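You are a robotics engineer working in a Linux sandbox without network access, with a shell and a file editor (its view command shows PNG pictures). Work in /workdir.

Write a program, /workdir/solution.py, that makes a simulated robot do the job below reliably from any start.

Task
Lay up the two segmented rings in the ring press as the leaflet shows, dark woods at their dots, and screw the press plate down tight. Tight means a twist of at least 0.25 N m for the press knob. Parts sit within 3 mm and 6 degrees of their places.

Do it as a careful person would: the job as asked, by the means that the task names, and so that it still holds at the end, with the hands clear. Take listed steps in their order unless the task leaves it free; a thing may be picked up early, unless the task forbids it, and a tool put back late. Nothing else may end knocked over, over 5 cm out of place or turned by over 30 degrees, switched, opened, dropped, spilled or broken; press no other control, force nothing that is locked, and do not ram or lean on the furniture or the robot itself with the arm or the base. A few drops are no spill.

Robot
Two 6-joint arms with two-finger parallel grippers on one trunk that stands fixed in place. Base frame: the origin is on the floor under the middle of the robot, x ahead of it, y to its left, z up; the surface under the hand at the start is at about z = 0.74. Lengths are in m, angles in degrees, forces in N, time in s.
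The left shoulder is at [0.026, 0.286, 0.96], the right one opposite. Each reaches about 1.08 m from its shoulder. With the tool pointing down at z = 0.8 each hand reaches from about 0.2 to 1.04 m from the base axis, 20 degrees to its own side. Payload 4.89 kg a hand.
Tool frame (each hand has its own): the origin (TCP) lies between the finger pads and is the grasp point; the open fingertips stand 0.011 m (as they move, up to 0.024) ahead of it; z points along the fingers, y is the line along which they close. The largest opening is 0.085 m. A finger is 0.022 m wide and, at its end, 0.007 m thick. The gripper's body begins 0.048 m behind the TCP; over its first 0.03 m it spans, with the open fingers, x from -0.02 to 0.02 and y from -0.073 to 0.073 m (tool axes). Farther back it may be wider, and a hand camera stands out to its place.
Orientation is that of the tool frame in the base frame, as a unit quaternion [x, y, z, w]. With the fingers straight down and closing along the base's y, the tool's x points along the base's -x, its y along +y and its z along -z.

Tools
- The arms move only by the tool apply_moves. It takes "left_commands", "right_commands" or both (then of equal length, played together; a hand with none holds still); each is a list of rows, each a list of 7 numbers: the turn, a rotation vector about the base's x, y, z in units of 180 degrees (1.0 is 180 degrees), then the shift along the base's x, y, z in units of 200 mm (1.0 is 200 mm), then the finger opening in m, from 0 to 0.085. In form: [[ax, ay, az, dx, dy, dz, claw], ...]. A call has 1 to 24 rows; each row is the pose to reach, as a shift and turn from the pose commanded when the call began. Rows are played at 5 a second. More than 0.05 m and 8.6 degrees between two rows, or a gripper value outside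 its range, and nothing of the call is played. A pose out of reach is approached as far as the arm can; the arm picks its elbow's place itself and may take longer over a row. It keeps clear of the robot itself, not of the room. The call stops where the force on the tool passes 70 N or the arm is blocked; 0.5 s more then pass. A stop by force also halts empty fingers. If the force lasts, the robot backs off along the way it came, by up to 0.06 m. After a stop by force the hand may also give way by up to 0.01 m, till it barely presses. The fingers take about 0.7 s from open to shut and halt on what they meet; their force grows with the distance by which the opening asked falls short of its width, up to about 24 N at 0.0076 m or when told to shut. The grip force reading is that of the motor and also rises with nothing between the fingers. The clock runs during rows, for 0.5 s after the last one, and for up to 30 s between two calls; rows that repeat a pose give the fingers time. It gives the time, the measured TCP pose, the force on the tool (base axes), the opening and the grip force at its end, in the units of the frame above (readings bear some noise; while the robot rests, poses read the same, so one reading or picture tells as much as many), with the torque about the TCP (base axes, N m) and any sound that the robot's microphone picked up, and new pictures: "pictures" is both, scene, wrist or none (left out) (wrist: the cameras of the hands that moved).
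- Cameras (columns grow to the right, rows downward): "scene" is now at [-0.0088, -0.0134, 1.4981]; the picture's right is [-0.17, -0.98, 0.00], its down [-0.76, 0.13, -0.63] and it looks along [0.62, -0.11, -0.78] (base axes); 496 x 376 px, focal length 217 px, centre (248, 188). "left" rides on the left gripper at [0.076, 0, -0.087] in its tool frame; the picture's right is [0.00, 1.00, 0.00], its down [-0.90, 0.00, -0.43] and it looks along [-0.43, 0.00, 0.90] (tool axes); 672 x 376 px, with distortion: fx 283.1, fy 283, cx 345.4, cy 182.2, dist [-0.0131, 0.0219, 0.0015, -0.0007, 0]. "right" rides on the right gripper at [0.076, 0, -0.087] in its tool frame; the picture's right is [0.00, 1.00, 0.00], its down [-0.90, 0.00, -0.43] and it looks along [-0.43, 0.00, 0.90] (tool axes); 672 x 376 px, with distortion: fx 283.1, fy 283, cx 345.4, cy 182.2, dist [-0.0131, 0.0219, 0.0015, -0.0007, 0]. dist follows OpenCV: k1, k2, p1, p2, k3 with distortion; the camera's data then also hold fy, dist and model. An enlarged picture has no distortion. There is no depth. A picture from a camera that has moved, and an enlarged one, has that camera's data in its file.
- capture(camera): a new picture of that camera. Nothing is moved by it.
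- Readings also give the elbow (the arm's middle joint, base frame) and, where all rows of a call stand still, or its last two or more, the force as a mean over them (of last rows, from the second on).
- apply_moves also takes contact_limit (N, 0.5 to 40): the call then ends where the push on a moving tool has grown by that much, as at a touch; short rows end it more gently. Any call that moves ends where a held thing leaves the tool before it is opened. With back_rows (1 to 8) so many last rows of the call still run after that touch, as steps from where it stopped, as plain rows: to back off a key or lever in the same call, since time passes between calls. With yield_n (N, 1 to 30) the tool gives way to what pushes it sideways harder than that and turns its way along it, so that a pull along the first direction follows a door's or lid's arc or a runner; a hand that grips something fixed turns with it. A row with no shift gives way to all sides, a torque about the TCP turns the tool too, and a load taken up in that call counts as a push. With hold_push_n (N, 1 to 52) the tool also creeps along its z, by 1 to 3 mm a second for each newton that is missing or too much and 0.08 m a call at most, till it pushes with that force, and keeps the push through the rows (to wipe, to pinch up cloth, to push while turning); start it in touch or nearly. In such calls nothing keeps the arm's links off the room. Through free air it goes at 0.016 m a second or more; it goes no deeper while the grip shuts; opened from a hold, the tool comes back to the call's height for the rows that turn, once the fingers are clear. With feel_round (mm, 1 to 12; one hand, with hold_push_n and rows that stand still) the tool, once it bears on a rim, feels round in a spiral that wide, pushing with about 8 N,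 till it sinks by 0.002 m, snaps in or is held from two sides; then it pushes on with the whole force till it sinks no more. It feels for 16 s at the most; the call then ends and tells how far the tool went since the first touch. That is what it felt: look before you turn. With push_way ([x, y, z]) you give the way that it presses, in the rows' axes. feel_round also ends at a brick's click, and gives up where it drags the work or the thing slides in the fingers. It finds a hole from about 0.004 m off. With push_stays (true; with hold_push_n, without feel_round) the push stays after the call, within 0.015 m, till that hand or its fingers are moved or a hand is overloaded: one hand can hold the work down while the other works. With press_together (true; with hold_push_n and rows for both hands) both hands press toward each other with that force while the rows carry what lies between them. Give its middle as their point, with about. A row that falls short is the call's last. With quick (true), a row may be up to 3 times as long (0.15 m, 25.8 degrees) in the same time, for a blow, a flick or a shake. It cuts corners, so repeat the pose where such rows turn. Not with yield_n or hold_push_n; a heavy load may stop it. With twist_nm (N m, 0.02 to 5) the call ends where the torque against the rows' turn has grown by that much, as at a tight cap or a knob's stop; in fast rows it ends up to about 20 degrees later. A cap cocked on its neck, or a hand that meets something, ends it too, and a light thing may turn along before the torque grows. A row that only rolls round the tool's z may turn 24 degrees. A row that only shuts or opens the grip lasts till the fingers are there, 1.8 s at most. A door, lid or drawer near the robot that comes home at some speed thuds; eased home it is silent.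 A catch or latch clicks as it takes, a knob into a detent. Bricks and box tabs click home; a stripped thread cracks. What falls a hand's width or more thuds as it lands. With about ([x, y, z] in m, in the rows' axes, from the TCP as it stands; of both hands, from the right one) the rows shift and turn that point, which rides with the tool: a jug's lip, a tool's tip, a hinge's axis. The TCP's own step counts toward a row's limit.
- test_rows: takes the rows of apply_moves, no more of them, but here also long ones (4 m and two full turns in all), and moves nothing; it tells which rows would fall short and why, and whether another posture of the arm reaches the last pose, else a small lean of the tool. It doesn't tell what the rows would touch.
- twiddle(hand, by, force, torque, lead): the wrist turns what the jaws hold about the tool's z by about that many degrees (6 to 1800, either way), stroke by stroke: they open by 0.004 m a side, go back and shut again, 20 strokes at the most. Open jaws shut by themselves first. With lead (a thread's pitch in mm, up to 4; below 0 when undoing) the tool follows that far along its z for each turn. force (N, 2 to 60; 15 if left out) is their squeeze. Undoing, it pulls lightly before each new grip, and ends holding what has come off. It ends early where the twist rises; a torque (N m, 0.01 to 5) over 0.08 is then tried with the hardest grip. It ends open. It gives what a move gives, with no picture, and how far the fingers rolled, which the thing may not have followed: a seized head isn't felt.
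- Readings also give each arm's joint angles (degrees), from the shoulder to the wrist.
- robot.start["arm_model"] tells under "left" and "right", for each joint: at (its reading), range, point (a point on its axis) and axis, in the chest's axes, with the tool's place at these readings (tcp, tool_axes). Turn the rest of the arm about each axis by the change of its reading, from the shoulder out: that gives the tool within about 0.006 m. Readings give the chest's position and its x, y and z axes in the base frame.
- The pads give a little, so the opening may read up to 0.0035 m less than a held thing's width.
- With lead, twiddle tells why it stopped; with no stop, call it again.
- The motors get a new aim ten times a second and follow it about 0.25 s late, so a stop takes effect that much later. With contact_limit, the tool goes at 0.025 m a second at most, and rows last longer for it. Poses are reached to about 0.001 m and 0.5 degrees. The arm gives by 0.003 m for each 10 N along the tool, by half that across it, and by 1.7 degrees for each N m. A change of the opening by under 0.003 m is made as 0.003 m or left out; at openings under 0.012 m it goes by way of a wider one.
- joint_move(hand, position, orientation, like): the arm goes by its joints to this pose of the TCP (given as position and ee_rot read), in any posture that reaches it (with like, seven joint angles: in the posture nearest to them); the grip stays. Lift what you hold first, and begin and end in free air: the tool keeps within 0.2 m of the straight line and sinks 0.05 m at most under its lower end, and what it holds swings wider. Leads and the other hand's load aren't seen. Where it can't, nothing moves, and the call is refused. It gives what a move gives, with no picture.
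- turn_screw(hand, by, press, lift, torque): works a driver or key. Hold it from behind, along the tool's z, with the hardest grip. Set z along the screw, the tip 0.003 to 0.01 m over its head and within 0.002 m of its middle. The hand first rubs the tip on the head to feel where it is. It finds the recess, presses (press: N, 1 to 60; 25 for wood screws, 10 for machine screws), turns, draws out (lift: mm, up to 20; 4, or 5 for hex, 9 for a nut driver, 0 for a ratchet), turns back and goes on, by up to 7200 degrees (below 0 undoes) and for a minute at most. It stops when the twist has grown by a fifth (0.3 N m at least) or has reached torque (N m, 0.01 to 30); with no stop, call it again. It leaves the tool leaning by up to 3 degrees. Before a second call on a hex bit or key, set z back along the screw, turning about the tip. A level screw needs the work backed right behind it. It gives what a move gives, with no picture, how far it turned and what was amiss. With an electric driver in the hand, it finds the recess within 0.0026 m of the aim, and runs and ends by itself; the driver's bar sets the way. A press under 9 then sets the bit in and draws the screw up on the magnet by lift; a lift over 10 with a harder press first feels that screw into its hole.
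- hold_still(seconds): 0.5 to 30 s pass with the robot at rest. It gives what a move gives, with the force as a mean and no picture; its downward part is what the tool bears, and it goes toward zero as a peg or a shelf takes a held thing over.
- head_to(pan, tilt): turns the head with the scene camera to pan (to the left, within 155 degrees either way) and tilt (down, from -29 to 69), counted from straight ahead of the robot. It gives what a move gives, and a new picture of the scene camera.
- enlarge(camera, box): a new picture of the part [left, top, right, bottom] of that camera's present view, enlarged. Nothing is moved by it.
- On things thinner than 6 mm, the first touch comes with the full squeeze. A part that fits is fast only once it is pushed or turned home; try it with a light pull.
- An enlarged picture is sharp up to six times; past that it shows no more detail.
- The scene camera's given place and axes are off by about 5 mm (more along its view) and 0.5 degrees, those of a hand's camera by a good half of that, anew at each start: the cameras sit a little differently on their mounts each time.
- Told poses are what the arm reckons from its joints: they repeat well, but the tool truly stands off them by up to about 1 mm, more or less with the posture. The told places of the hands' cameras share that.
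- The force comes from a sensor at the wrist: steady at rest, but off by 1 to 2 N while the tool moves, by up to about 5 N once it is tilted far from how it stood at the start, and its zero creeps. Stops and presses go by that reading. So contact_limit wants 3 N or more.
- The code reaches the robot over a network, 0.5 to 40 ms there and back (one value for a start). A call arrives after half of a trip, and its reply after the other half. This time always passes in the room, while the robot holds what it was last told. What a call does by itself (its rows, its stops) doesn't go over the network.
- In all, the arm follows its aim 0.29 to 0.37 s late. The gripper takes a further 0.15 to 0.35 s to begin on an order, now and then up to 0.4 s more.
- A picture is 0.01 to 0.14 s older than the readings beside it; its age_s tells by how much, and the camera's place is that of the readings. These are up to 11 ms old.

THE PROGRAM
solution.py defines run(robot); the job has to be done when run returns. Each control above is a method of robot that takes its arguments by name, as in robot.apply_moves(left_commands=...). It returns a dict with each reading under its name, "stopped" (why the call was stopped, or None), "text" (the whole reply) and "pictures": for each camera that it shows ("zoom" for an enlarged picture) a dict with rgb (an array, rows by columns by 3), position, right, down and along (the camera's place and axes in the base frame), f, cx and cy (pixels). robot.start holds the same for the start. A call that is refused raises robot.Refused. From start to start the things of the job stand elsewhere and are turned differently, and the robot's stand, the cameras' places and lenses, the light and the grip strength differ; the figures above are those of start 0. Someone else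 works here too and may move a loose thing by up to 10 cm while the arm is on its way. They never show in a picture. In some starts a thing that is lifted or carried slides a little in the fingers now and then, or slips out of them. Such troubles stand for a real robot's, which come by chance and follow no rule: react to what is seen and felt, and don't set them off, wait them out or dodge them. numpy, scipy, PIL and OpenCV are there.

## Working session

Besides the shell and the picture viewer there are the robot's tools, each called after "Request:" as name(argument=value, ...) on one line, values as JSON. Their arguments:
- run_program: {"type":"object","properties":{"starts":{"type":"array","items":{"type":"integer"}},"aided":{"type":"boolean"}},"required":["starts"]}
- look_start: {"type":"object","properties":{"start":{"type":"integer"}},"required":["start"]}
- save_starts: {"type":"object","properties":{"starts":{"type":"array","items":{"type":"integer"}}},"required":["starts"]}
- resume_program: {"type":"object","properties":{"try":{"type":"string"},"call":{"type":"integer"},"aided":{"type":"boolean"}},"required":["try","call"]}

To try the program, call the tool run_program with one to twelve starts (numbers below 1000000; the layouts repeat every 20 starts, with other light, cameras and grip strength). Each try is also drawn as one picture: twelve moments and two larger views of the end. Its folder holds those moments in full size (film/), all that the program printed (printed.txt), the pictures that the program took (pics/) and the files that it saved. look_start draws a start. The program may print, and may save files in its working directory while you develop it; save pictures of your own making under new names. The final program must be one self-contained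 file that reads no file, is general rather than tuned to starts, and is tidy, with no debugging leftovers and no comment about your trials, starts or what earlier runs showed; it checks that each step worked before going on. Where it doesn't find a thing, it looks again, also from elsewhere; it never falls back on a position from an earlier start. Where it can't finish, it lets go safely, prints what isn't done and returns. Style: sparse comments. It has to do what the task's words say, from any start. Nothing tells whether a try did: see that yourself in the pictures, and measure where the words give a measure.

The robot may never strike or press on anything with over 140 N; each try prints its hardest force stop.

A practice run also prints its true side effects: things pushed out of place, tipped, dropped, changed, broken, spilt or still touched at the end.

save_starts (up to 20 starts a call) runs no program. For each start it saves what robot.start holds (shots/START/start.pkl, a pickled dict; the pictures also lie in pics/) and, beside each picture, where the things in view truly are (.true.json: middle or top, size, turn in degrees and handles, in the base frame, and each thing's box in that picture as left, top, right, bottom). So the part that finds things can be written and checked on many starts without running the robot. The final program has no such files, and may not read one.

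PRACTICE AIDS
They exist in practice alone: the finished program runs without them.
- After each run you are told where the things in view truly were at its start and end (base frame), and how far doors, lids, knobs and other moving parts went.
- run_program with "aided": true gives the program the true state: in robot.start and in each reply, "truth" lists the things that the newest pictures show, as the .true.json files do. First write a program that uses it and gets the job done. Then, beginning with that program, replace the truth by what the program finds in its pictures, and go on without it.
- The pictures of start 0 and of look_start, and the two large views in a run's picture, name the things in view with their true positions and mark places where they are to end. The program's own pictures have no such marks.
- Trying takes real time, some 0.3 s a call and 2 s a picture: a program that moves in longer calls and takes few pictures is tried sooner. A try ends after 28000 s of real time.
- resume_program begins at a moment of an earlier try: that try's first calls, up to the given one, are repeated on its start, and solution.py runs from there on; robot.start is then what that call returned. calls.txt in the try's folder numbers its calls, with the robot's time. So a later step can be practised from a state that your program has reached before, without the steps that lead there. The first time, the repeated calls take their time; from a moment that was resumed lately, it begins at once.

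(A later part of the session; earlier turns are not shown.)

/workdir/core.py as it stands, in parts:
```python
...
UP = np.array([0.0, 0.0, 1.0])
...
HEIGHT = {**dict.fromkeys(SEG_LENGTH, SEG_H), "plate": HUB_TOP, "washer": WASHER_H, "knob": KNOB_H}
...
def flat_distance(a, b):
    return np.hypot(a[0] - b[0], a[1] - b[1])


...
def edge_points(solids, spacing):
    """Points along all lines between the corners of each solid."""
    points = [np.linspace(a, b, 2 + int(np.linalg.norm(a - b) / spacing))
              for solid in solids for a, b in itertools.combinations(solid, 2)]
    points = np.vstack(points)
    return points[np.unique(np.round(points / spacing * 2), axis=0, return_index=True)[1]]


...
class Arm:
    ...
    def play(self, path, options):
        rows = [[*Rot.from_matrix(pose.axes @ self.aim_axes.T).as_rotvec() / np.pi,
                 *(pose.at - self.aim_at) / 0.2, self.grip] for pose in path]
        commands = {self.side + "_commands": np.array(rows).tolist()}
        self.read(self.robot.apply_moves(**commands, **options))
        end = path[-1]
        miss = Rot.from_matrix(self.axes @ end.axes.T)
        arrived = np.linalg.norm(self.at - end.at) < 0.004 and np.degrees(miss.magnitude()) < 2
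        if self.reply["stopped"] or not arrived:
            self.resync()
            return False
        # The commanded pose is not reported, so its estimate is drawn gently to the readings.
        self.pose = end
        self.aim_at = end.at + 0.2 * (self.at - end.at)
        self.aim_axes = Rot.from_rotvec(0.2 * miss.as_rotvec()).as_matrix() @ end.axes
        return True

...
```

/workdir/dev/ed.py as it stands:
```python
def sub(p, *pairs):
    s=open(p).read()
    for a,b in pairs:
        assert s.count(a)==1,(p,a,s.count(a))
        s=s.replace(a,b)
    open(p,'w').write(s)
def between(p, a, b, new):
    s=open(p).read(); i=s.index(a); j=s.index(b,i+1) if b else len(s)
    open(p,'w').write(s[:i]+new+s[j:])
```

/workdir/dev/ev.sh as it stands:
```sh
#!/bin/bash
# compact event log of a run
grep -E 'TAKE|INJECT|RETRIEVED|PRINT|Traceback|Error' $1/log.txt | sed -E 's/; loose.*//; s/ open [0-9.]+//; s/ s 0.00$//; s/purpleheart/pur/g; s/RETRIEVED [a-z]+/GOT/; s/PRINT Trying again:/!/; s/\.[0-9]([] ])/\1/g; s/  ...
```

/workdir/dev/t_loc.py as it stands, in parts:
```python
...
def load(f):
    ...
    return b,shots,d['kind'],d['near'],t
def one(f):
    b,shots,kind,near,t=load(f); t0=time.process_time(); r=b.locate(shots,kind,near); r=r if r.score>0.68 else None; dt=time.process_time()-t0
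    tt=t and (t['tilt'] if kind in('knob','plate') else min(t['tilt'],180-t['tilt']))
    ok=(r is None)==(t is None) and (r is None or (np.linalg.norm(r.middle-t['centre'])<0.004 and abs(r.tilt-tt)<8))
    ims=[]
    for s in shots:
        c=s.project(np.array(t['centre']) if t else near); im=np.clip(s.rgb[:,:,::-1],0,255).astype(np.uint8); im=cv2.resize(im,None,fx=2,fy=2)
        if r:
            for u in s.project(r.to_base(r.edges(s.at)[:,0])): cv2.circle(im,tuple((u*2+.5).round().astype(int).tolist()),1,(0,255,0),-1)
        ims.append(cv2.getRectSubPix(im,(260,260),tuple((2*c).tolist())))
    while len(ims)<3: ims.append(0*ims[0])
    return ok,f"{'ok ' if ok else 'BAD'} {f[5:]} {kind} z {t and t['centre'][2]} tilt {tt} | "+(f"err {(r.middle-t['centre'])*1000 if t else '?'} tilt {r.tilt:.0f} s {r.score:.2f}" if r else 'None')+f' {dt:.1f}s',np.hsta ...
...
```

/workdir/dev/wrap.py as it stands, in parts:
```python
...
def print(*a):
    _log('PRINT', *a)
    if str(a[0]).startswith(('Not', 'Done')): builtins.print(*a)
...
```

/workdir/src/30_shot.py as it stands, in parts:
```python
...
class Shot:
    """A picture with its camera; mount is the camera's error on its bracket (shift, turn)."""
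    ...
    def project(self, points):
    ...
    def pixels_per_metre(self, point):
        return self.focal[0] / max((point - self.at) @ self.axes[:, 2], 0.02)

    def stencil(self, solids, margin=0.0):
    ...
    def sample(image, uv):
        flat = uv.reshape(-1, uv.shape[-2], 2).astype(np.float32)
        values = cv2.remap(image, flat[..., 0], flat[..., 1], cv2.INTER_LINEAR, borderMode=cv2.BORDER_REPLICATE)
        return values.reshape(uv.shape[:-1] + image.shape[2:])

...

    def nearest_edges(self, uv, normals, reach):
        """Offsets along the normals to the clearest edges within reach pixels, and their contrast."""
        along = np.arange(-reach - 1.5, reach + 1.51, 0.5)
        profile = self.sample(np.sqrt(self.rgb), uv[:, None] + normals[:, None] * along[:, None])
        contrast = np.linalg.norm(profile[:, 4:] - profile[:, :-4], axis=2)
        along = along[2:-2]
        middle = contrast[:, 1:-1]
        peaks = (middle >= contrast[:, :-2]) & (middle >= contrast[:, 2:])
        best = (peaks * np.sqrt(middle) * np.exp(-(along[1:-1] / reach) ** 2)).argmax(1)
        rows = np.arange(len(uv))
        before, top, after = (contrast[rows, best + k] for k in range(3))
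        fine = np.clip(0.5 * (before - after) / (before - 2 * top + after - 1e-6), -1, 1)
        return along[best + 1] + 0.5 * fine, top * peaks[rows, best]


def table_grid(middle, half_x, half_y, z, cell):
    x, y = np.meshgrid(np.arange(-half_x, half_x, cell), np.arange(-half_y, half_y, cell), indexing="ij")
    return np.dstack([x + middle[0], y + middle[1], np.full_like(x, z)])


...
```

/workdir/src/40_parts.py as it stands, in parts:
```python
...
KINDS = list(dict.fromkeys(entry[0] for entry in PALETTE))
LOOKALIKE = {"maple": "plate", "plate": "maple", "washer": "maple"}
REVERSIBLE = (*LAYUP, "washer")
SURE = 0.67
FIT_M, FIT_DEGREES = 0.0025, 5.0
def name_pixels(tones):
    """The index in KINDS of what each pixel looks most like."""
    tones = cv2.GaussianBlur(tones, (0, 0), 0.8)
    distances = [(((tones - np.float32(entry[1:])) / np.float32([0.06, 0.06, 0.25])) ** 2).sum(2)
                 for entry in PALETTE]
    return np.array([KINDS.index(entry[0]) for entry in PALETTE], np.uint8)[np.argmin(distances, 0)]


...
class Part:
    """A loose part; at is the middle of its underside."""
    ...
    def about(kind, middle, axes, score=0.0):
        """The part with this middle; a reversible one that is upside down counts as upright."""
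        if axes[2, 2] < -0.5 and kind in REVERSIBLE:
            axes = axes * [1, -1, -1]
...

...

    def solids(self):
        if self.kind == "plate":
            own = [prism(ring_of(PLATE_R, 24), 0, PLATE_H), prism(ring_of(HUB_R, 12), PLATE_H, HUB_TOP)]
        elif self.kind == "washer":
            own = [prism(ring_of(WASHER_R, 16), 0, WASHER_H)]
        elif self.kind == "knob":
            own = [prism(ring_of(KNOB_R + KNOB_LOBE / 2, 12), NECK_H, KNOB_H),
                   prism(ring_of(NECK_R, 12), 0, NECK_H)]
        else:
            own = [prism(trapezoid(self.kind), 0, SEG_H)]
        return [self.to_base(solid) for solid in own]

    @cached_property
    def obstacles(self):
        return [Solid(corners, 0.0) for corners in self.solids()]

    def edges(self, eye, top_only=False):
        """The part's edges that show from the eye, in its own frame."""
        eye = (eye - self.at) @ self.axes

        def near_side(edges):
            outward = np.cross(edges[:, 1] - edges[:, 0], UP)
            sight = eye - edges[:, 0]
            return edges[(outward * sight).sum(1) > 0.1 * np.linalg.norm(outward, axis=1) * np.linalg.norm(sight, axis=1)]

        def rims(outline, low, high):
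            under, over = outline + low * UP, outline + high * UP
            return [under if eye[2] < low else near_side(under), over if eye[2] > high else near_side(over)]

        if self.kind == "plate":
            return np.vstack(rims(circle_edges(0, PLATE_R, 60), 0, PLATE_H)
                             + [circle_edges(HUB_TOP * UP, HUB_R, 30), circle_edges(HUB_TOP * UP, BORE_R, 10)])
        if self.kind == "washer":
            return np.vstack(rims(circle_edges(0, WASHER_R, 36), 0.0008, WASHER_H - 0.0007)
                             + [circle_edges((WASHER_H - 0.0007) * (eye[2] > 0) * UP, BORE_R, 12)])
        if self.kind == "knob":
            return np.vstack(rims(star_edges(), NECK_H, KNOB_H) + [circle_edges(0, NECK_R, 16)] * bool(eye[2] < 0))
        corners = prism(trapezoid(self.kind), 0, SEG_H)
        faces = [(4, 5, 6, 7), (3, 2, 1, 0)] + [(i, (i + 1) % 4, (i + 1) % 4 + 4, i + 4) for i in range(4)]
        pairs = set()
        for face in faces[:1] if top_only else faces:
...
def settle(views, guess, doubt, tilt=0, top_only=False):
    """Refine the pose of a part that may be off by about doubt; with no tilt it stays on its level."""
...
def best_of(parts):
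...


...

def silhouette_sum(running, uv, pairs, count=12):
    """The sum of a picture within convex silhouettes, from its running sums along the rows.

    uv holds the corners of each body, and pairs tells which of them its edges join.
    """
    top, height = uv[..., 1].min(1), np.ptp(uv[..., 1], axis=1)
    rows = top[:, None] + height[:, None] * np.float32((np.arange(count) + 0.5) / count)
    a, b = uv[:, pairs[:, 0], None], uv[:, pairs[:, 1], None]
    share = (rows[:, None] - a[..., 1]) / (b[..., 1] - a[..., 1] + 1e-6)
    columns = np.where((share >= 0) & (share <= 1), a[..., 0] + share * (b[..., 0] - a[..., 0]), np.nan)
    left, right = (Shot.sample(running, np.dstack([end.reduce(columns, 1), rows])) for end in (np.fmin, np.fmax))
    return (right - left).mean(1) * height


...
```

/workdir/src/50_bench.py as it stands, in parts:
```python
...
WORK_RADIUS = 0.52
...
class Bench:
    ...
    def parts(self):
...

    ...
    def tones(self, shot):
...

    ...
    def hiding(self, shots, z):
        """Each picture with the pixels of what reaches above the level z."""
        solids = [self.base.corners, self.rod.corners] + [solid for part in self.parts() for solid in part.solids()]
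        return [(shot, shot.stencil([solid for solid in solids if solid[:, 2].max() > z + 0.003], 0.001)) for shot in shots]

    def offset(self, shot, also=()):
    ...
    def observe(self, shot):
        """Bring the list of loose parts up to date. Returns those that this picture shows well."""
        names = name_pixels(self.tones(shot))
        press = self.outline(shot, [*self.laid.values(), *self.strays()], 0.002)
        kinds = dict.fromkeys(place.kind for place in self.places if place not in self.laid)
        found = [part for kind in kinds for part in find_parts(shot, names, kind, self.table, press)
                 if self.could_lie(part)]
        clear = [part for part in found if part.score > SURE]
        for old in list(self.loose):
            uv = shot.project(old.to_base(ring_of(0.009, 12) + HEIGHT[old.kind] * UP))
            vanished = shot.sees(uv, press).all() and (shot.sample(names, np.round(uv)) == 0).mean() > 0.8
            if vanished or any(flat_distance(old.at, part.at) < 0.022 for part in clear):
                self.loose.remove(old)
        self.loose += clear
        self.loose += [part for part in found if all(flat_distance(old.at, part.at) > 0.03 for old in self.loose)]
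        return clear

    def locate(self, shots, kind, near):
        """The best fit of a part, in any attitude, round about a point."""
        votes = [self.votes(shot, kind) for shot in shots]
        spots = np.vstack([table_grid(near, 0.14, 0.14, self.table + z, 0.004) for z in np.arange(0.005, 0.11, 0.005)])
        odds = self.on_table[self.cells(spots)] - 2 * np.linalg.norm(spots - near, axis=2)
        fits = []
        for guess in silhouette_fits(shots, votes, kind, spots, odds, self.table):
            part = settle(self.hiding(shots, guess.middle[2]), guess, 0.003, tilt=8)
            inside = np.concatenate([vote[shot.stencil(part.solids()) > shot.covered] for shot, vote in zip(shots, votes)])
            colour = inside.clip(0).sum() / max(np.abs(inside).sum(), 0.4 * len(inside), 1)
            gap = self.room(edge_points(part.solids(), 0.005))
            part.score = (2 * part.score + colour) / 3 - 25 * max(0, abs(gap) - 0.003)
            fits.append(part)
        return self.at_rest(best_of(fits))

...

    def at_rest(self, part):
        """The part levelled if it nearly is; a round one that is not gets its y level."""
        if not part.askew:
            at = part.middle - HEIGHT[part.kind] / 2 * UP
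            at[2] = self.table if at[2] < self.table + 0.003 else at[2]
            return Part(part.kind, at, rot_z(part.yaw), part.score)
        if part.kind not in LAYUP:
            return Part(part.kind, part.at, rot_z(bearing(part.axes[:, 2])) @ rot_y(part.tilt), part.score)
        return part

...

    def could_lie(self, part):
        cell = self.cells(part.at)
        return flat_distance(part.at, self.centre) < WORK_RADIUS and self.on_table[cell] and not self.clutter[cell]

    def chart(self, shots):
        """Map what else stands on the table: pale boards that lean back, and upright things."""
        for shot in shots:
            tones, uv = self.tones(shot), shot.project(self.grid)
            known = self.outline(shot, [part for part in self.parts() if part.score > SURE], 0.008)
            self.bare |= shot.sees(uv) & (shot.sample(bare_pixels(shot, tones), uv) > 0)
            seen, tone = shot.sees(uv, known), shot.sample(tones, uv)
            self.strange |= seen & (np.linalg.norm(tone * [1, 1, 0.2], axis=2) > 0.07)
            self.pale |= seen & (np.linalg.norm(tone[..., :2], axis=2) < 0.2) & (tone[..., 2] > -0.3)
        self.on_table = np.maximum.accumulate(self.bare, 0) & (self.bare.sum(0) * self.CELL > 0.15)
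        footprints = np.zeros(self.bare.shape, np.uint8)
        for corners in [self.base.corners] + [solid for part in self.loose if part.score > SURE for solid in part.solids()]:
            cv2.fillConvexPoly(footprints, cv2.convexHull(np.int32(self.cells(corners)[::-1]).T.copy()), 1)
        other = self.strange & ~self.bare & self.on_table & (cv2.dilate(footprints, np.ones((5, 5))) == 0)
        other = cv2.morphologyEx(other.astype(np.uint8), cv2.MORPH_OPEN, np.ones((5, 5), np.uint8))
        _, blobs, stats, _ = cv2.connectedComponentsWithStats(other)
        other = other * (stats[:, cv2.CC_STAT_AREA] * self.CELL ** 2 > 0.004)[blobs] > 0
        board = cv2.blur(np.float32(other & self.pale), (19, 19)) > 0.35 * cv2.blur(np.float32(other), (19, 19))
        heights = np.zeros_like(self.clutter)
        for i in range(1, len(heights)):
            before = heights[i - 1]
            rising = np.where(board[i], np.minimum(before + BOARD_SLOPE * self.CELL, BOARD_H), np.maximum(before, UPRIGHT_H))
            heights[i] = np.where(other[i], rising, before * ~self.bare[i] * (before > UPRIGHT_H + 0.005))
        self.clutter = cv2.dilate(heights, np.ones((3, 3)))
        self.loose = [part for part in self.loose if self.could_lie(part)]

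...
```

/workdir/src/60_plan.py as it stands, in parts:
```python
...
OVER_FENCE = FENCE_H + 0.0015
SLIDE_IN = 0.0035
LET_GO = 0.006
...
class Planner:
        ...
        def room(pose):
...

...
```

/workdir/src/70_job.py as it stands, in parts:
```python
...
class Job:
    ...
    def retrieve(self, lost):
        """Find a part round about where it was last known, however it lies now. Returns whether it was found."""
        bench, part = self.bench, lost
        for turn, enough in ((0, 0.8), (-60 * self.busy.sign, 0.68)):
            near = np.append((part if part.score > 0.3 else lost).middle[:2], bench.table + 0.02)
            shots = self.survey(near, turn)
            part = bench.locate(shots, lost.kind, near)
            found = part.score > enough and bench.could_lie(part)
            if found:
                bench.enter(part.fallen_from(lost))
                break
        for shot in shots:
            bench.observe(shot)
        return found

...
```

View /tmp/a.png

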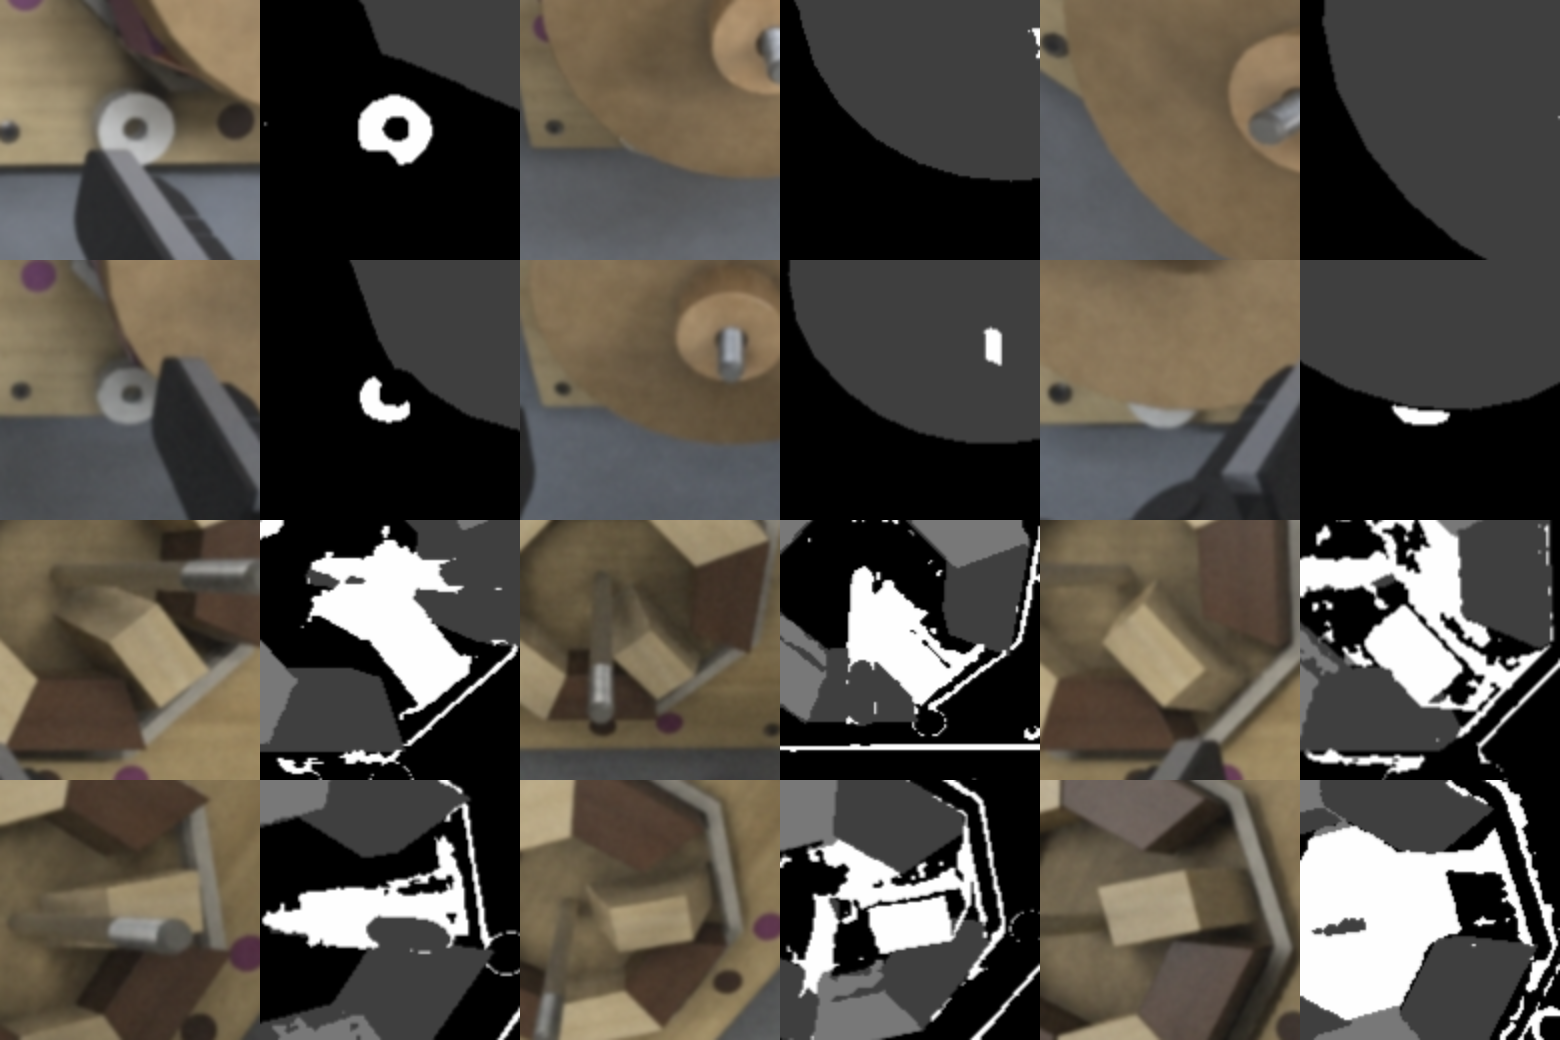

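```bash
cd /workdir && for f in runs/*/log.txt; do grep -B1 'left the tool' $f | grep apply_moves | sed -E "s/ F \[.*o [0-9.]+ \| (stopped in row [0-9]+|None).*/ \1/; s/  \. apply_moves//; s/_commands//" | paste - - | sed "s|^|$(dirname $f | cut -c6-) |"; done | cut -c1-220
```

```text
015_start2 [84 144s]  {'left': 1} [0.5832 0.2076 0.774 ] None	[85 145s]  {'left': 15} [0.5575 0.1753 0.8241] stopped in row 4
016_start1 [169 273s]  {'left': 1} [ 0.6812 -0.1172  0.7747] None	[170 275s]  {'left': 13} [ 0.6897 -0.0768  0.832 ] stopped in row 6
016_start10 [188 296s]  {'left': 1} [0.611  0.2028 0.7746] None	[189 297s]  {'left': 11} [0.599  0.1432 0.835 ] stopped in row 7
016_start2 [245 390s]  {'left': 1} [0.4949 0.1902 0.7751] None	[246 392s]  {'left': 16} [0.641  0.1911 0.8248] stopped in row 8
018_start10 [10 330s]  {'left': 1} [0.5935 0.1813 0.7814] None	[11 331s]  {'left': 15} [0.5389 0.1586 0.8203] stopped in row 5
019_start12 [217 353s]  {'right': 1} [ 0.4787 -0.0217  0.7705] None	[218 354s]  {'right': 19} [ 0.4766 -0.0229  0.8169] stopped in row 3
019_start12 [253 414s]  {'left': 1, 'contact_limit': 5.0} [ 0.44   -0.0475  0.7764] None	[254 416s]  {'left': 1} [ 0.4418 -0.0461  0.7848] stopped in row 1
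019_start12 [292 478s]  {'left': 1, 'contact_limit': 5.0} [ 0.4421 -0.0517  0.7745] None	[293 480s]  {'left': 1} [ 0.4464 -0.0534  0.7789] stopped in row 1
019_start12 [369 607s]  {'right': 1, 'contact_limit': 5.0} [ 0.4038 -0.0693  0.7738] None	[370 609s]  {'right': 1} [ 0.4042 -0.0691  0.7739] stopped in row 1
019_start13 [226 364s]  {'left': 10} [0.4641 0.1252 0.8236] stopped in row 4	[587 1021s]  {'left': 1} [0.5681 0.2039 0.7783] None
019_start13 [588 1022s]  {'left': 14} [0.5655 0.2037 0.8182] stopped in row 2	[885 1642s]  {'left': 1, 'contact_limit': 5.0} [0.5877 0.2438 0.7757] None
019_start13 [886 1644s]  {'left': 1} [0.5905 0.2423 0.7839] stopped in row 1	[963 1792s]  {'left': 1, 'contact_limit': 5.0} [0.5386 0.2164 0.7771] None
019_start13 [964 1794s]  {'left': 1} [0.5412 0.2172 0.7849] stopped in row 1	[975 1812s]  {'left': 1, 'contact_limit': 5.0} [0.5277 0.2218 0.7762] None
019_start13 [976 1813s]  {'left': 1} [0.5281 0.2213 0.7761] stopped in row 1	[989 1834s]  {'left': 1} [0.5071 0.1973 0.7806] None
019_start13 [990 1835s]  {'left': 17} [0.5017 0.192  0.8258] stopped in row 3	[1014 1876s]  {'left': 1, 'contact_limit': 5.0} [0.4918 0.1973 0.7696] None
019_start13 [1015 1878s]  {'left': 1} [0.4911 0.1975 0.7694] stopped in row 1	[1063 1956s]  {'left': 1, 'contact_limit': 5.0} [0.4278 0.1717 0.7672] None
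019_start13 [1064 1956s]  {'left': 1} [0.4278 0.1713 0.7668] stopped in row 1	[1088 1995s]  {'left': 1, 'contact_limit': 5.0} [0.3999 0.1291 0.7706] None
019_start13 [1089 1997s]  {'left': 1} [0.3999 0.129  0.7705] stopped in row 1	[1100 2016s]  {'left': 1, 'contact_limit': 5.0} [0.3798 0.1112 0.7729] None
019_start13 [1101 2019s]  {'left': 1} [0.3804 0.1109 0.7745] stopped in row 1	[1113 2038s]  {'left': 1} [0.3845 0.0793 0.7843] None
019_start13 [1114 2039s]  {'left': 19} [0.3823 0.0769 0.8242] stopped in row 3	[1137 2076s]  {'left': 1, 'contact_limit': 5.0} [0.3515 0.0678 0.7743] None
019_start13 [1138 2078s]  {'left': 1} [0.3561 0.0665 0.7841] stopped in row 1	[1189 2151s]  {'left': 1} [0.6052 0.3337 0.7796] None
019_start13 [1190 2152s]  {'left': 17} [0.6037 0.3321 0.8234] stopped in row 3	
021_start10 [167 256s]  {'right': 1} [ 0.6979 -0.2332  0.775 ] None	[168 260s]  {'right': 20} [ 0.6831 -0.0393  0.839 ] stopped in row 17
021_start10 [225 342s]  {'left': 1} [ 0.7729 -0.083   0.775 ] None	[226 343s]  {'left': 20} [ 0.7204 -0.0941  0.8254] stopped in row 5
021_start3 [163 281s]  {'left': 1} [0.5994 0.0412 0.7743] None	[164 282s]  {'left': 14} [0.6143 0.0304 0.8905] stopped in row 5
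021_start3 [326 553s]  {'left': 1} [0.9413 0.1443 0.7788] None	[327 555s]  {'left': 13} [0.9412 0.1442 0.8845] stopped in row 4
```

```bash
cd /workdir && dev/ev.sh runs/022_start17 | cut -c1-125 | tail -22 | head -12; dev/ev.sh runs/022_start19 | grep -vE 'TAKE' | cut -c1-125; cd runs; for d in 022_start16; do ls $d/locate*.pkl | awk -F_ '$3+0>600' | xargs rm; done; cd ..; OMP_NUM_THREADS=1 python dev/t_loc.py runs/022_*/locate*.pkl | cut -c5-120 | tail -50 | awk 'NR%2==0'
```

```text
[167] ! the maple met something on its way in
[177] GOT maple [429 -5 739] yaw -45 tilt 0 s 0.89 true-est [ 0 -0 0] 0 ttilt 0
[183] TAKE left maple [429 -5 739] yaw -45 tilt 0 s 0.90 cost 0 lean 37 yaw 45 -> maple [655 29 757] yaw 45 tilt 0.0
[188] INJECT maple 8 of 11
[197] GOT maple [633 12 779] yaw -70 tilt 53 s 0.56 true-est [ 11 -3 -14] -157 ttilt 90
[203] GOT maple [635 23 777] yaw -137 tilt 71 s 0.57 true-est [ 4 -0 -9] -89 ttilt 90
[203] TAKE left maple [452 371 739] yaw -177 tilt 0 s 0.77 cost 3 lean 44 yaw -87 -> maple [585 29 757] yaw 135 tilt 0.0
[223] TAKE left maple [569 128 739] yaw -18 tilt 0 s 0.95 cost 0 lean 37 yaw 72 -> maple [655 29 757] yaw 45 tilt 0.0
[232] ! the maple met something on its way in
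[233] INJECT maple 6 of 9
[242] GOT maple [543 164 739] yaw -162 tilt 0 s 0.95 true-est [ 0 -0 0] 0 ttilt 180
[248] TAKE left maple [543 164 739] yaw -162 tilt 0 s 0.89 cost 0 lean 37 yaw -72 -> maple [655 29 757] yaw 45 tilt 0.0
[43] INJECT walnut 6 of 9
[52] GOT walnut [ 640 -215 754] yaw -22 tilt 89 s 0.86 true-est [ 0 -0 -1] 127 ttilt 90
[68] GOT walnut [464 -92. 739] yaw 135 tilt 0 s 0.87 true-est [ 0 -0. 0] -0 ttilt 0
[70] ! a walnut is not where it was
[76] GOT walnut [ 585 -321 739] yaw -143 tilt 0 s 0.89 true-est [ 0 -0 0] -0 ttilt 0
[82] INJECT walnut 6 of 9
[91] GOT walnut [ 703 -339 739] yaw -166 tilt 0 s 0.89 true-est [ 0 -0 0] -0 ttilt 180
[149] INJECT maple 6 of 9
[158] GOT maple [816 -55 739] yaw 32 tilt 0 s 0.97 true-est [ 1 -0 0] -0 ttilt 0
[201] INJECT maple 6 of 9
[210] GOT maple [617 57 753] yaw -163 tilt 89 s 0.88 true-est [-0 -0. -0] -51 ttilt 90
[225] GOT pur [479 -5 739] yaw -135 tilt 0 s 0.90 true-est [0 0 0] 0 ttilt 0
[240] GOT maple [420 55 739] yaw 44 tilt 0 s 0.94 true-est [0 0 0] -0 ttilt 0
[246] INJECT maple 6 of 9
[255] GOT maple [487 24 739] yaw 36 tilt 0 s 0.89 true-est [0 0 0] -0 ttilt 180
[271] GOT maple [419 55 739] yaw -134 tilt 0 s 0.88 true-est [-0 0 0] -0 ttilt 180
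[280] ! the maple met something on its way in
[280] INJECT maple 4 of 7
[289] GOT maple [504 -43 753] yaw -85 tilt 90 s 0.94 true-est [ 0 0 -0] -100 ttilt 90
[309] GOT maple [437 -83 739] yaw 133 tilt 0 s 0.87 true-est [-0 0 0] -0 ttilt 180
[332] INJECT pur 9 of 12
[341] GOT pur [551 -23 739] yaw -179 tilt 0 s 0.94 true-est [-0 -0 0] -0 ttilt 0
[458] GOT cherry [660. 74 739] yaw 44 tilt 0 s 0.92 true-est [0. 0 0] 0 ttilt 0
[482] INJECT plate 6 of 9
[491] GOT plate [804 56 739] yaw -37 tilt 0 s 0.81 true-est [-113 -110 33] 104 ttilt 0
[515] INJECT washer 3 of 6
[524] GOT washer [ 798 -169 745] yaw -44 tilt 17 s 0.57 true-est [-78 43 39] 21 ttilt 0
[530] GOT washer [ 798 -171 739] yaw 161 tilt 0 s 0.79 true-est [-77 44 44] 175 ttilt 0
[554] INJECT knob 6 of 9
[563] GOT knob [ 732 -121 809] yaw 110 tilt 0 s 0.96 true-est [-11 -5 -34] -133 ttilt 0
[593] PRINT Done: both rings are laid up and the press plate is screwed down tight.
022_start16/locate_0462.pkl plate z None tilt None | err ? tilt 0 s 0.96 1.4s
022_start17/locate_0109.pkl maple z 0.771 tilt 90 | None 0.8s
022_start17/locate_0203.pkl maple z 0.771 tilt 90 | None 0.8s
022_start17/locate_0317.pkl maple z 0.771 tilt 90 | None 0.8s
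022_start17/locate_0346.pkl maple z 0.771 tilt 90 | None 0.8s
022_start17/locate_0375.pkl maple z 0.771 tilt 90 | None 0.8s
022_start18/locate_0405.pkl plate z None tilt None | err ? tilt 15 s 0.69 1.5s
022_start18/locate_0441.pkl purpleheart z 0.768 tilt 0 | None 0.7s
022_start18/locate_0649.pkl cherry z 0.75 tilt 0 | None 0.8s
022_start18/locate_0694.pkl cherry z 0.75 tilt 0 | None 0.8s
022_start18/locate_0729.pkl cherry z 0.75 tilt 1 | None 0.7s
022_start18/locate_0744.pkl cherry z 0.75 tilt 1 | None 0.7s
022_start18/locate_0759.pkl cherry z 0.75 tilt 1 | None 0.7s
022_start18/locate_0774.pkl cherry z 0.75 tilt 1 | None 0.8s
022_start18/locate_0789.pkl cherry z 0.75 tilt 1 | None 0.7s
022_start18/locate_0804.pkl cherry z 0.75 tilt 1 | None 0.8s
022_start18/locate_0831.pkl cherry z 0.75 tilt 0 | None 0.7s
022_start18/locate_0855.pkl cherry z 0.75 tilt 0 | None 0.7s
022_start19/locate_0491.pkl plate z None tilt None | err ? tilt 0 s 0.84 1.4s
022_start19/locate_0563.pkl knob z None tilt None | err ? tilt 0 s 0.96 1.7s
```

```bash
cd /workdir && awk '/^\[27[1-9] |^\[280 /' runs/022_start19/log.txt | cut -c1-200 | tail -12; grep -E 'measure 3' runs/022_start19/log.txt | head -8 | cut -c1-120
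```

```text
[272 468s]   . apply_moves {'left_commands': 8} [0.427  0.0479 0.806 ] F [-0.7  0.9 -0.2] T 0.07 o 0.04 | None | 
[274 469s]   . apply_moves {'left_commands': 1} [0.427  0.0477 0.806 ] F [-0.8  0.9 -0.4] T 0.05 o 0.04 | None | 
[275 471s]   . apply_moves {'left_commands': 1, 'contact_limit': 5.0} [0.4261 0.0467 0.7738] F [-0.7  0.1  0.3] T 0.0 o 0.04 | None | 
[276 472s]   . apply_moves {'left_commands': 1} [0.4261 0.0476 0.7741] F [-0.7  0.2  0.3] T 0.01 o 0.026 | None | 
[277 476s]   . apply_moves {'left_commands': 15} [ 0.6252 -0.0747  0.8247] F [ 0.5 -0.9  1.1] T 0.15 o 0.026 | None | 
[278 476s] held before [-12.7  -0.   33.5]
[278 476s] held maple [632.6 -67.1 785.8] yaw 134.9 tilt 0.2 s 1.00 tool [-14.9  -0.3  37.5]  true-est [ 0.4  0.1 -0.8] 0.1 ttilt 177
[278 476s] press [ 0.1 -0.7 -0. ] -0.09 score 1.0
[279 477s]   . apply_moves {'left_commands': 1} [ 0.6251 -0.0757  0.8285] F [ 0.2 -0.4  0.3] T 0.11 o 0.026 | None | 
[280 478s]   . apply_moves {'left_commands': 3, 'contact_limit': 4.0} [ 0.6254 -0.0762  0.8157] F [ 0.9 -0.5  1.3] T 0.17 o 0.026 | stopped in row 1 (left hand): the force on the tool changed by as mu
[280 478s] PRINT Trying again: the maple met something on its way in
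[280 478s] INJECT maple 4 of 7
[295 497s] measure 3 walnut [-0.1 -0.  -0.4] 1.1 tilt 1.8 s 0.84  true-est [0.2 0.4 0.7] -1.1 ttilt 180
[295 497s] measure 3 walnut [-0.  -0.6 -0.3] -0.2 tilt 0.8 s 0.99  true-est [-0.1  0.8  0.5] 0.2 ttilt 0
[295 497s] measure 3 walnut [-0.6  0.7 -0.5] -0.1 tilt 1.3 s 0.96  true-est [ 0.9 -0.1  0.8] 0.1 ttilt 0
[295 497s] measure 3 walnut [-0.  -0.8 -0.1] -0.1 tilt 1.8 s 0.93  true-est [-0.6 -0.1  0.4] 0.1 ttilt 0
[295 497s] measure 3 maple [ 0.3 -0.1 -0.4] -0.1 tilt 0.5 s 0.99  true-est [0.2 0.4 0.7] 0.1 ttilt 0
[295 497s] measure 3 maple [ 0.6  0.2 -0.4] 0.1 tilt 0.4 s 1.00  true-est [0.3 0.6 0.7] -0.1 ttilt 0
[295 497s] measure 3 maple [ 0.4 -0.4 -0.2] 0.0 tilt 1.0 s 1.00  true-est [-0.2 -0.6  0.5] -0.0 ttilt 0
[327 551s] measure 3 walnut [-0.1 -0.  -0.4] 0.8 tilt 1.5 s 0.82  true-est [0.2 0.4 0.7] -0.8 ttilt 180
```

```bash
cd /workdir && f=$(ls runs/022_start19/ov_027[6-9]_held.jpg | tail -1); python - "$f" <<'E'
import cv2,sys
a=cv2.imread(sys.argv[1]); cv2.imwrite('/tmp/a.png',a[100:650,300:1100])
E
```

```text
(no output)
```

View /tmp/a.png

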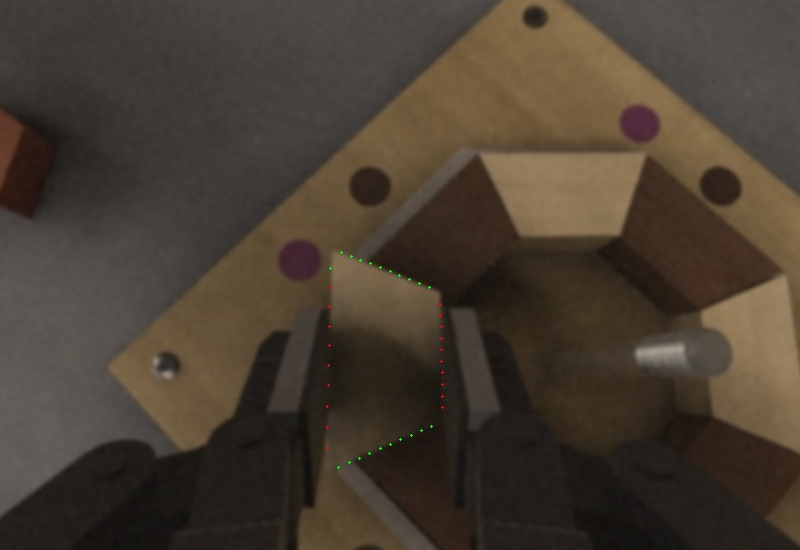

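```bash
cd /workdir && cp -r src /tmp/src_v2 && python - <<'E'
import sys; sys.path.insert(0,'dev')
from ed import *
sub('src/60_plan.py',("SLIDE_IN = 0.0035","SLIDE_IN = 0.006"))
between('src/40_parts.py','def silhouette_sum(',None,'''class Hull:
    """A part's convex hull about its middle, for rating many poses at once."""

    def __init__(self, kind):
        solids = Part.about(kind, np.zeros(3), np.eye(3)).solids()
        self.corners = np.vstack([solid[::len(solid) // 16 or 1] for solid in solids])
        self.size = np.linalg.norm(self.corners, axis=1).max()
        hull = ConvexHull(self.corners)
        self.planes = hull.equations
        self.sides = np.array([(i, j) for i, others in enumerate(hull.neighbors) for j in others
                               if i < j and self.planes[i, :3] @ self.planes[j, :3] < 0.999])
        self.edges = np.array([np.intersect1d(*hull.simplices[pair]) for pair in self.sides])
        self.sharp = self.planes[self.sides, :3].prod(1).sum(1) < 0.4

    def votes_within(self, running, uv, count=12):
        """The sum of the votes within each silhouette, from their running sums along the picture's rows."""
        top, height = uv[..., 1].min(1), np.ptp(uv[..., 1], axis=1)
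        rows = top[:, None] + height[:, None] * np.float32((np.arange(count) + 0.5) / count)
        a, b = uv[:, self.edges[:, 0], None], uv[:, self.edges[:, 1], None]
        share = (rows[:, None] - a[..., 1]) / (b[..., 1] - a[..., 1] + 1e-6)
        columns = np.where((share >= 0) & (share <= 1), a[..., 0] + share * (b[..., 0] - a[..., 0]), np.nan)
        left, right = (Shot.sample(running, np.dstack([end.reduce(columns, 1), rows])) for end in (np.fmin, np.fmax))
        return (right - left).mean(1) * height

    def edges_along(self, grain, uv, eyes):
        """For each pose, the length of its visible edges that runs with the picture's."""
        facing = (eyes @ self.planes[:, :3].T + self.planes[:, 3] > 0)[:, self.sides].sum(2)
        a, span = uv[:, self.edges[:, 0]], uv[:, self.edges[:, 1]] - uv[:, self.edges[:, 0]]
        met = np.mean([Shot.sample(grain, a + share * span) for share in (0.17, 0.5, 0.83)], 0)
        x, y = span[..., 0], span[..., 1]
        lengths = (met[..., 0] * (y * y - x * x) - met[..., 1] * 2 * x * y) / (np.hypot(x, y) + 1e-6)
        return (lengths * ((facing == 1) | (facing == 2) & self.sharp)).sum(1)

    def search(self, shots, votes, grains, start, floor):
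        """Middles and axes near the start that best match the pictures' votes and edges, by a random search."""
        pixels = [float(self.size * shot.pixels_per_metre(start)) for shot in shots]
        sums = [np.cumsum(cv2.GaussianBlur(vote, (0, 0), 1.5), 1) for vote in votes]

        # Half of the seekers start on a face. Each one keeps the best of its tries, and the poorer ones drop out.
        chance, seekers, tries = np.random.default_rng(0), 600, 10
        tilts = np.where(np.arange(seekers)[:, None] % 2, chance.normal(0, 2, (seekers, 3)),
                         chance.choice([0, 0, np.pi / 2, -np.pi / 2], (seekers, 1)) * [0, 1, 0])
        turns = (Rot.from_rotvec(chance.uniform(0, 2 * np.pi, (seekers, 1)) * UP) * Rot.from_rotvec(tilts)).as_matrix()
        middles = start + chance.normal(0, self.size / 5, (seekers, 3)) * [1, 1, 0]
        for spread in np.geomspace(1, 0.1, 16):
            count = tries * len(turns)
            noise = chance.normal(0, spread, (count, 6)) * (np.arange(count) % tries > 0)[:, None]
            turns = Rot.from_rotvec(0.2 * noise[:, 3:]).as_matrix() @ np.repeat(turns, tries, 0)
            middles = np.repeat(middles, tries, 0) + self.size / 8 * noise[:, :3] * [1, 1, 2]
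            points = self.corners @ turns.swapaxes(1, 2)
            middles[:, 2] = np.maximum(middles[:, 2], floor - points[..., 2].min(1))
            merits = 0
            for shot, running, grain, scale in zip(shots, sums, grains, pixels):
                uv, blur = np.float32(shot.project(points + middles[:, None])), 1 + spread * scale / 10
                eyes = np.einsum("ni,nij->nj", shot.at - middles, turns)
                edges = self.edges_along(cv2.GaussianBlur(grain, (0, 0), blur), uv, eyes)
                merits = merits + self.votes_within(running, uv) / scale ** 2 + EDGE_WEIGHT * blur * edges / scale
            best = np.arange(0, count, tries) + merits.reshape(-1, tries).argmax(1)
            best = best[np.argsort(-merits[best])[:int(0.85 * len(best))]]
            middles, turns = middles[best], turns[best]
        corners = self.corners @ turns.swapaxes(1, 2) + middles[:, None]
        unlike = []
        for i, own in enumerate(corners):
            if all(distance.cdist(own, corners[j]).min(1).max() > self.size / 6 for j in unlike):
                unlike.append(i)
        return [(middles[i], turns[i]) for i in unlike[:6]]
''')
sub('src/40_parts.py',("SURE = 0.67","SURE, EDGE_WEIGHT = 0.67, 0.1"))
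sub('src/30_shot.py',('''    def nearest_edges(''','''    def grain(self):
        """The cosine and sine of twice the angle of each pixel's gradient, fading where that is weak."""
        down, right = np.gradient(np.sqrt(self.rgb), axis=(0, 1))
        xx, yy, xy = ((a * b).sum(2) for a, b in ((right, right), (down, down), (right, down)))
        return np.dstack([xx - yy, 2 * xy]) / (xx + yy + 0.2 ** 2)[..., None]

    def nearest_edges('''))
between('src/50_bench.py','    def locate(','    def at_rest(','''    def solids(self):
        return [self.base.corners, self.rod.corners] + [solid for part in self.parts() for solid in part.solids()]

    def surface(self, points):
        """The points brought to the top of the table or of what is known to lie there."""
        tops = np.full(self.bare.shape, self.table, np.float32)
        for solid in sorted(self.solids(), key=lambda solid: solid[:, 2].max()):
            cv2.fillConvexPoly(tops, self.footprint(solid), solid[:, 2].max())
        return points * [1, 1, 0] + cv2.erode(tops, np.ones((3, 3)))[self.cells(points)][..., None] * UP

    def footprint(self, solid):
        return cv2.convexHull(np.int32(self.cells(solid)[::-1]).T.copy())

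    def locate(self, shots, kind, near):
        """The best fit of a part, in any attitude, round about a point."""
        hull = Hull(kind)
        votes, grains = zip(*(self.evidence(shot, kind) for shot in shots))
        floor = self.surface(table_grid(near, 0.14, 0.14, 0, 0.004))
        spots = np.vstack([floor + share * HEIGHT[kind] * UP for share in (0.5, 1, 2)])
        odds = self.could_lie(spots) - 2 * np.linalg.norm((spots - near)[..., :2], axis=2)
        for shot, vote in zip(shots, votes):
            pixels = hull.size * shot.pixels_per_metre(near)
            blobs = cv2.GaussianBlur(vote, (0, 0), pixels / 4) - 0.5 * cv2.blur(vote, (int(3 * pixels),) * 2)
            odds += shot.sample(blobs, shot.project(spots)) / len(shots)
        fits = []
        for _ in range(3):
            start = spots.reshape(-1, 3)[odds.argmax()]
            odds[np.linalg.norm(spots - start, axis=2) < 1.2 * hull.size] = -np.inf
            for middle, axes in hull.search(shots, votes, grains, start, self.table):
                part = settle(self.hiding(shots, middle[2]), Part.about(kind, middle, axes), 0.003, tilt=8)
                inside = np.concatenate([vote[shot.stencil(part.solids()) > 0] for shot, vote in zip(shots, votes)])
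                colour = inside.clip(0).sum() / max(np.abs(inside).sum(), 0.3 * len(inside), 1)
                gap = self.room(edge_points(part.solids(), 0.005))
                part.score = (3 * part.score + colour) / 4 - 25 * max(0, abs(gap) - 0.003)
                fits.append(part)
            if best_of(fits).score > 0.8:
                break
        return self.at_rest(best_of(fits))

    def evidence(self, shot, kind):
        """For each pixel, a vote from -1 to 1 for a part of this kind that is not known yet, and its grain."""
        names = name_pixels(self.tones(shot))
        own, known = names == KINDS.index(kind), shot.stencil(self.solids()[1:], 0.001)
        similar = (names == KINDS.index(LOOKALIKE.get(kind, kind))) & (shot.stencil(self.solids(), 0.002) == 0)
        votes = 2 * np.max([own, 0.8 * similar, 0.4 * known], 0) - 1
        twins = [solid for part in self.parts() if part.kind == kind for solid in part.solids()]
        votes[shot.stencil(twins + [self.rod.corners], 0.002) > 0] = -0.05
        if kind in ("maple", "plate"):
            votes[shot.stencil([self.base.corners], 0.002) > 0] *= 0.4
        open_view = np.pad(shot.covered[1:-1, 1:-1] == 0, 1)
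        return np.float32(votes * open_view), shot.grain() * np.float32(open_view * (1 - 0.6 * known))[..., None]

''')
sub('src/50_bench.py',('''    def could_lie(self, part):
        cell = self.cells(part.at)
        return flat_distance(part.at, self.centre) < WORK_RADIUS and self.on_table[cell] and not self.clutter[cell]
''','''    def could_lie(self, points):
        cells, near = self.cells(points), np.linalg.norm((points - self.centre)[..., :2], axis=-1) < WORK_RADIUS
        return near & self.on_table[cells] & (self.clutter[cells] == 0)
'''),("                 if self.could_lie(part)]","                 if self.could_lie(part.at)]"),("self.loose if self.could_lie(part)]","self.loose if self.could_lie(part.at)]"),
("cv2.fillConvexPoly(footprints, cv2.convexHull(np.int32(self.cells(corners)[::-1]).T.copy()), 1)","cv2.fillConvexPoly(footprints, self.footprint(corners), 1)"),
('''        solids = [self.base.corners, self.rod.corners] + [solid for part in self.parts() for solid in part.solids()]
        return [(shot, shot.stencil([solid for solid in solids if solid[:, 2].max() > z + 0.003], 0.001)) for shot in shots]
''','''        higher = [solid for solid in self.solids() if solid[:, 2].max() > z + 0.003]
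        return [(shot, shot.stencil(higher, 0.001)) for shot in shots]
'''))
sub('src/70_job.py',("bench.could_lie(part)","bench.could_lie(part.at)"))
sub('dev/t_loc.py',("    ok=(r is None)==(t is None) and (r is None or (","    ok=t is None or (r is not None and ("),("r=r if r.score>0.68 else None;",""),("def one(f):\n","def one(f):\n    S.EDGE_WEIGHT=float(os.environ.get('EW',S.EDGE_WEIGHT))\n"))
E
./mk.sh; ls runs/022_start18/locate_0[6-9]*.pkl | awk -F_ '$3+0>660' | awk 'NR>3' | xargs rm;  for ew in 0.1; do EW=$ew OMP_NUM_THREADS=1 python dev/t_loc.py runs/02[0-9]_*/locate*.pkl | cut -c5-130 | tail -40; done
```

```text
022_start17/locate_0197.pkl maple z 0.75 tilt 0 | err [  76.5 -110.4   20.2] tilt 90 s 0.86 1.8s
022_start18/locate_0694.pkl cherry z 0.75 tilt 0 | err [-10.    3.6   6.9] tilt 17 s 0.48 1.9s
f 92
```

```bash
cd /workdir && V=1 OMP_NUM_THREADS=1 python dev/t_loc.py runs/0*/locate*.pkl > /tmp/loc.txt; tail -1 /tmp/loc.txt; grep -E '^BAD| s 0\.[0-7]| s -' /tmp/loc.txt | cut -c1-120; grep -o 's [01]\.[89][0-9]*' /tmp/loc.txt | sort | uniq -c | awk '{printf "%s:%s ",$3,$1}'; cat > /tmp/d3.py <<'E'
import sys,glob; sys.path[:0]=['/workdir','/workdir/dev']
from t_loc import *
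for f in sorted(glob.glob('runs/022_start16/locate_0[45]*.pkl'))+glob.glob('runs/022_start18/locate_04[01]*.pkl')+glob.glob('runs/022_start19/locate_05*.pkl'):
    b,shots,kind,near,t=load(f)
    if kind in S.LAYUP: continue
    r=b.locate(shots,kind,near); print(f[5:],kind,r.middle*1000,round(r.tilt),round(r.score,2))
E
python /tmp/d3.py
```

```text
228 of 230
ok  019_start13/locate_0057.pkl walnut z None tilt None | err ? tilt 9 s 0.39 1.5s
ok  022_start16/locate_0495.pkl washer z None tilt None | err ? tilt 35 s 0.27 2.0s
ok  022_start16/locate_0501.pkl washer z None tilt None | err ? tilt 57 s 0.39 2.0s
ok  022_start16/locate_0530.pkl washer z None tilt None | err ? tilt 59 s 0.50 2.0s
ok  022_start16/locate_0536.pkl washer z None tilt None | err ? tilt 52 s 0.39 2.1s
ok  022_start16/locate_0559.pkl washer z None tilt None | err ? tilt 36 s 0.21 2.0s
ok  022_start16/locate_0565.pkl washer z None tilt None | err ? tilt 64 s 0.11 2.1s
ok  022_start16/locate_0597.pkl washer z None tilt None | err ? tilt 60 s 0.50 2.2s
BAD 022_start17/locate_0197.pkl maple z 0.75 tilt 0 | err [  76.5 -110.4   20.2] tilt 90 s 0.86 1.7s
ok  022_start17/locate_0346.pkl maple z 0.771 tilt 90 | err [0.9 0.7 0.9] tilt 90 s 0.79 1.5s
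ok  022_start18/locate_0405.pkl plate z None tilt None | err ? tilt 15 s 0.76 4.3s
ok  022_start18/locate_0435.pkl purpleheart z 0.768 tilt 0 | err [-0.   1.   0.2] tilt 0 s 0.75 1.6s
ok  022_start18/locate_0441.pkl purpleheart z 0.768 tilt 0 | err [0.1 1.1 0. ] tilt 0 s 0.74 1.5s
ok  022_start18/locate_0564.pkl purpleheart z 0.768 tilt 0 | err [ 0.5 -0.2  0.3] tilt 0 s 0.76 1.6s
ok  022_start18/locate_0634.pkl cherry z None tilt None | err ? tilt 94 s 0.32 1.7s
ok  022_start18/locate_0640.pkl cherry z None tilt None | err ? tilt 0 s 0.21 1.6s
ok  022_start18/locate_0649.pkl cherry z 0.75 tilt 0 | err [ 0.4 -0.1 -0.4] tilt 0 s 0.66 1.6s
ok  022_start18/locate_0655.pkl cherry z 0.75 tilt 0 | err [ 0.5  0.1 -0.4] tilt 0 s 0.66 1.5s
BAD 022_start18/locate_0694.pkl cherry z 0.75 tilt 0 | err [-10.    3.6   6.9] tilt 17 s 0.48 1.5s
ok  022_start19/locate_0524.pkl washer z None tilt None | err ? tilt 18 s 0.59 1.9s
0.80:1 0.81:1 0.82:3 0.83:1 0.84:1 0.85:6 0.86:10 0.87:13 0.88:5 0.89:21 0.90:13 0.91:16 0.92:27 0.93:22 0.94:17 0.95:22 0.96:19 0.97:9 0.98:4 022_start16/locate_0462.pkl plate [855.6 212.5 754.8] 0 0.97
022_start16/locate_0495.pkl washer [801.8   1.7 765.1] 35 0.27
022_start16/locate_0501.pkl washer [802.9   1.  766.7] 57 0.39
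022_start16/locate_0530.pkl washer [814.9   4.4 763.9] 59 0.5
022_start16/locate_0536.pkl washer [805.3   2.  770.4] 52 0.39
022_start16/locate_0559.pkl washer [804.7   4.2 765.1] 36 0.21
022_start16/locate_0565.pkl washer [725.   45.4 833.3] 64 0.11
022_start16/locate_0597.pkl washer [813.    4.8 767.6] 60 0.5
022_start18/locate_0405.pkl plate [711.7  35.9 777. ] 15 0.76
022_start18/locate_0411.pkl plate [712.   35.9 776.3] 15 0.81
022_start19/locate_0524.pkl washer [ 799.2 -170.8  748.8] 18 0.59
022_start19/locate_0563.pkl knob [ 732.9 -121.4  822.5] 0 0.96
022_start19/locate_0530.pkl washer [ 798.9 -171.4  743.7] 0 0.8
```

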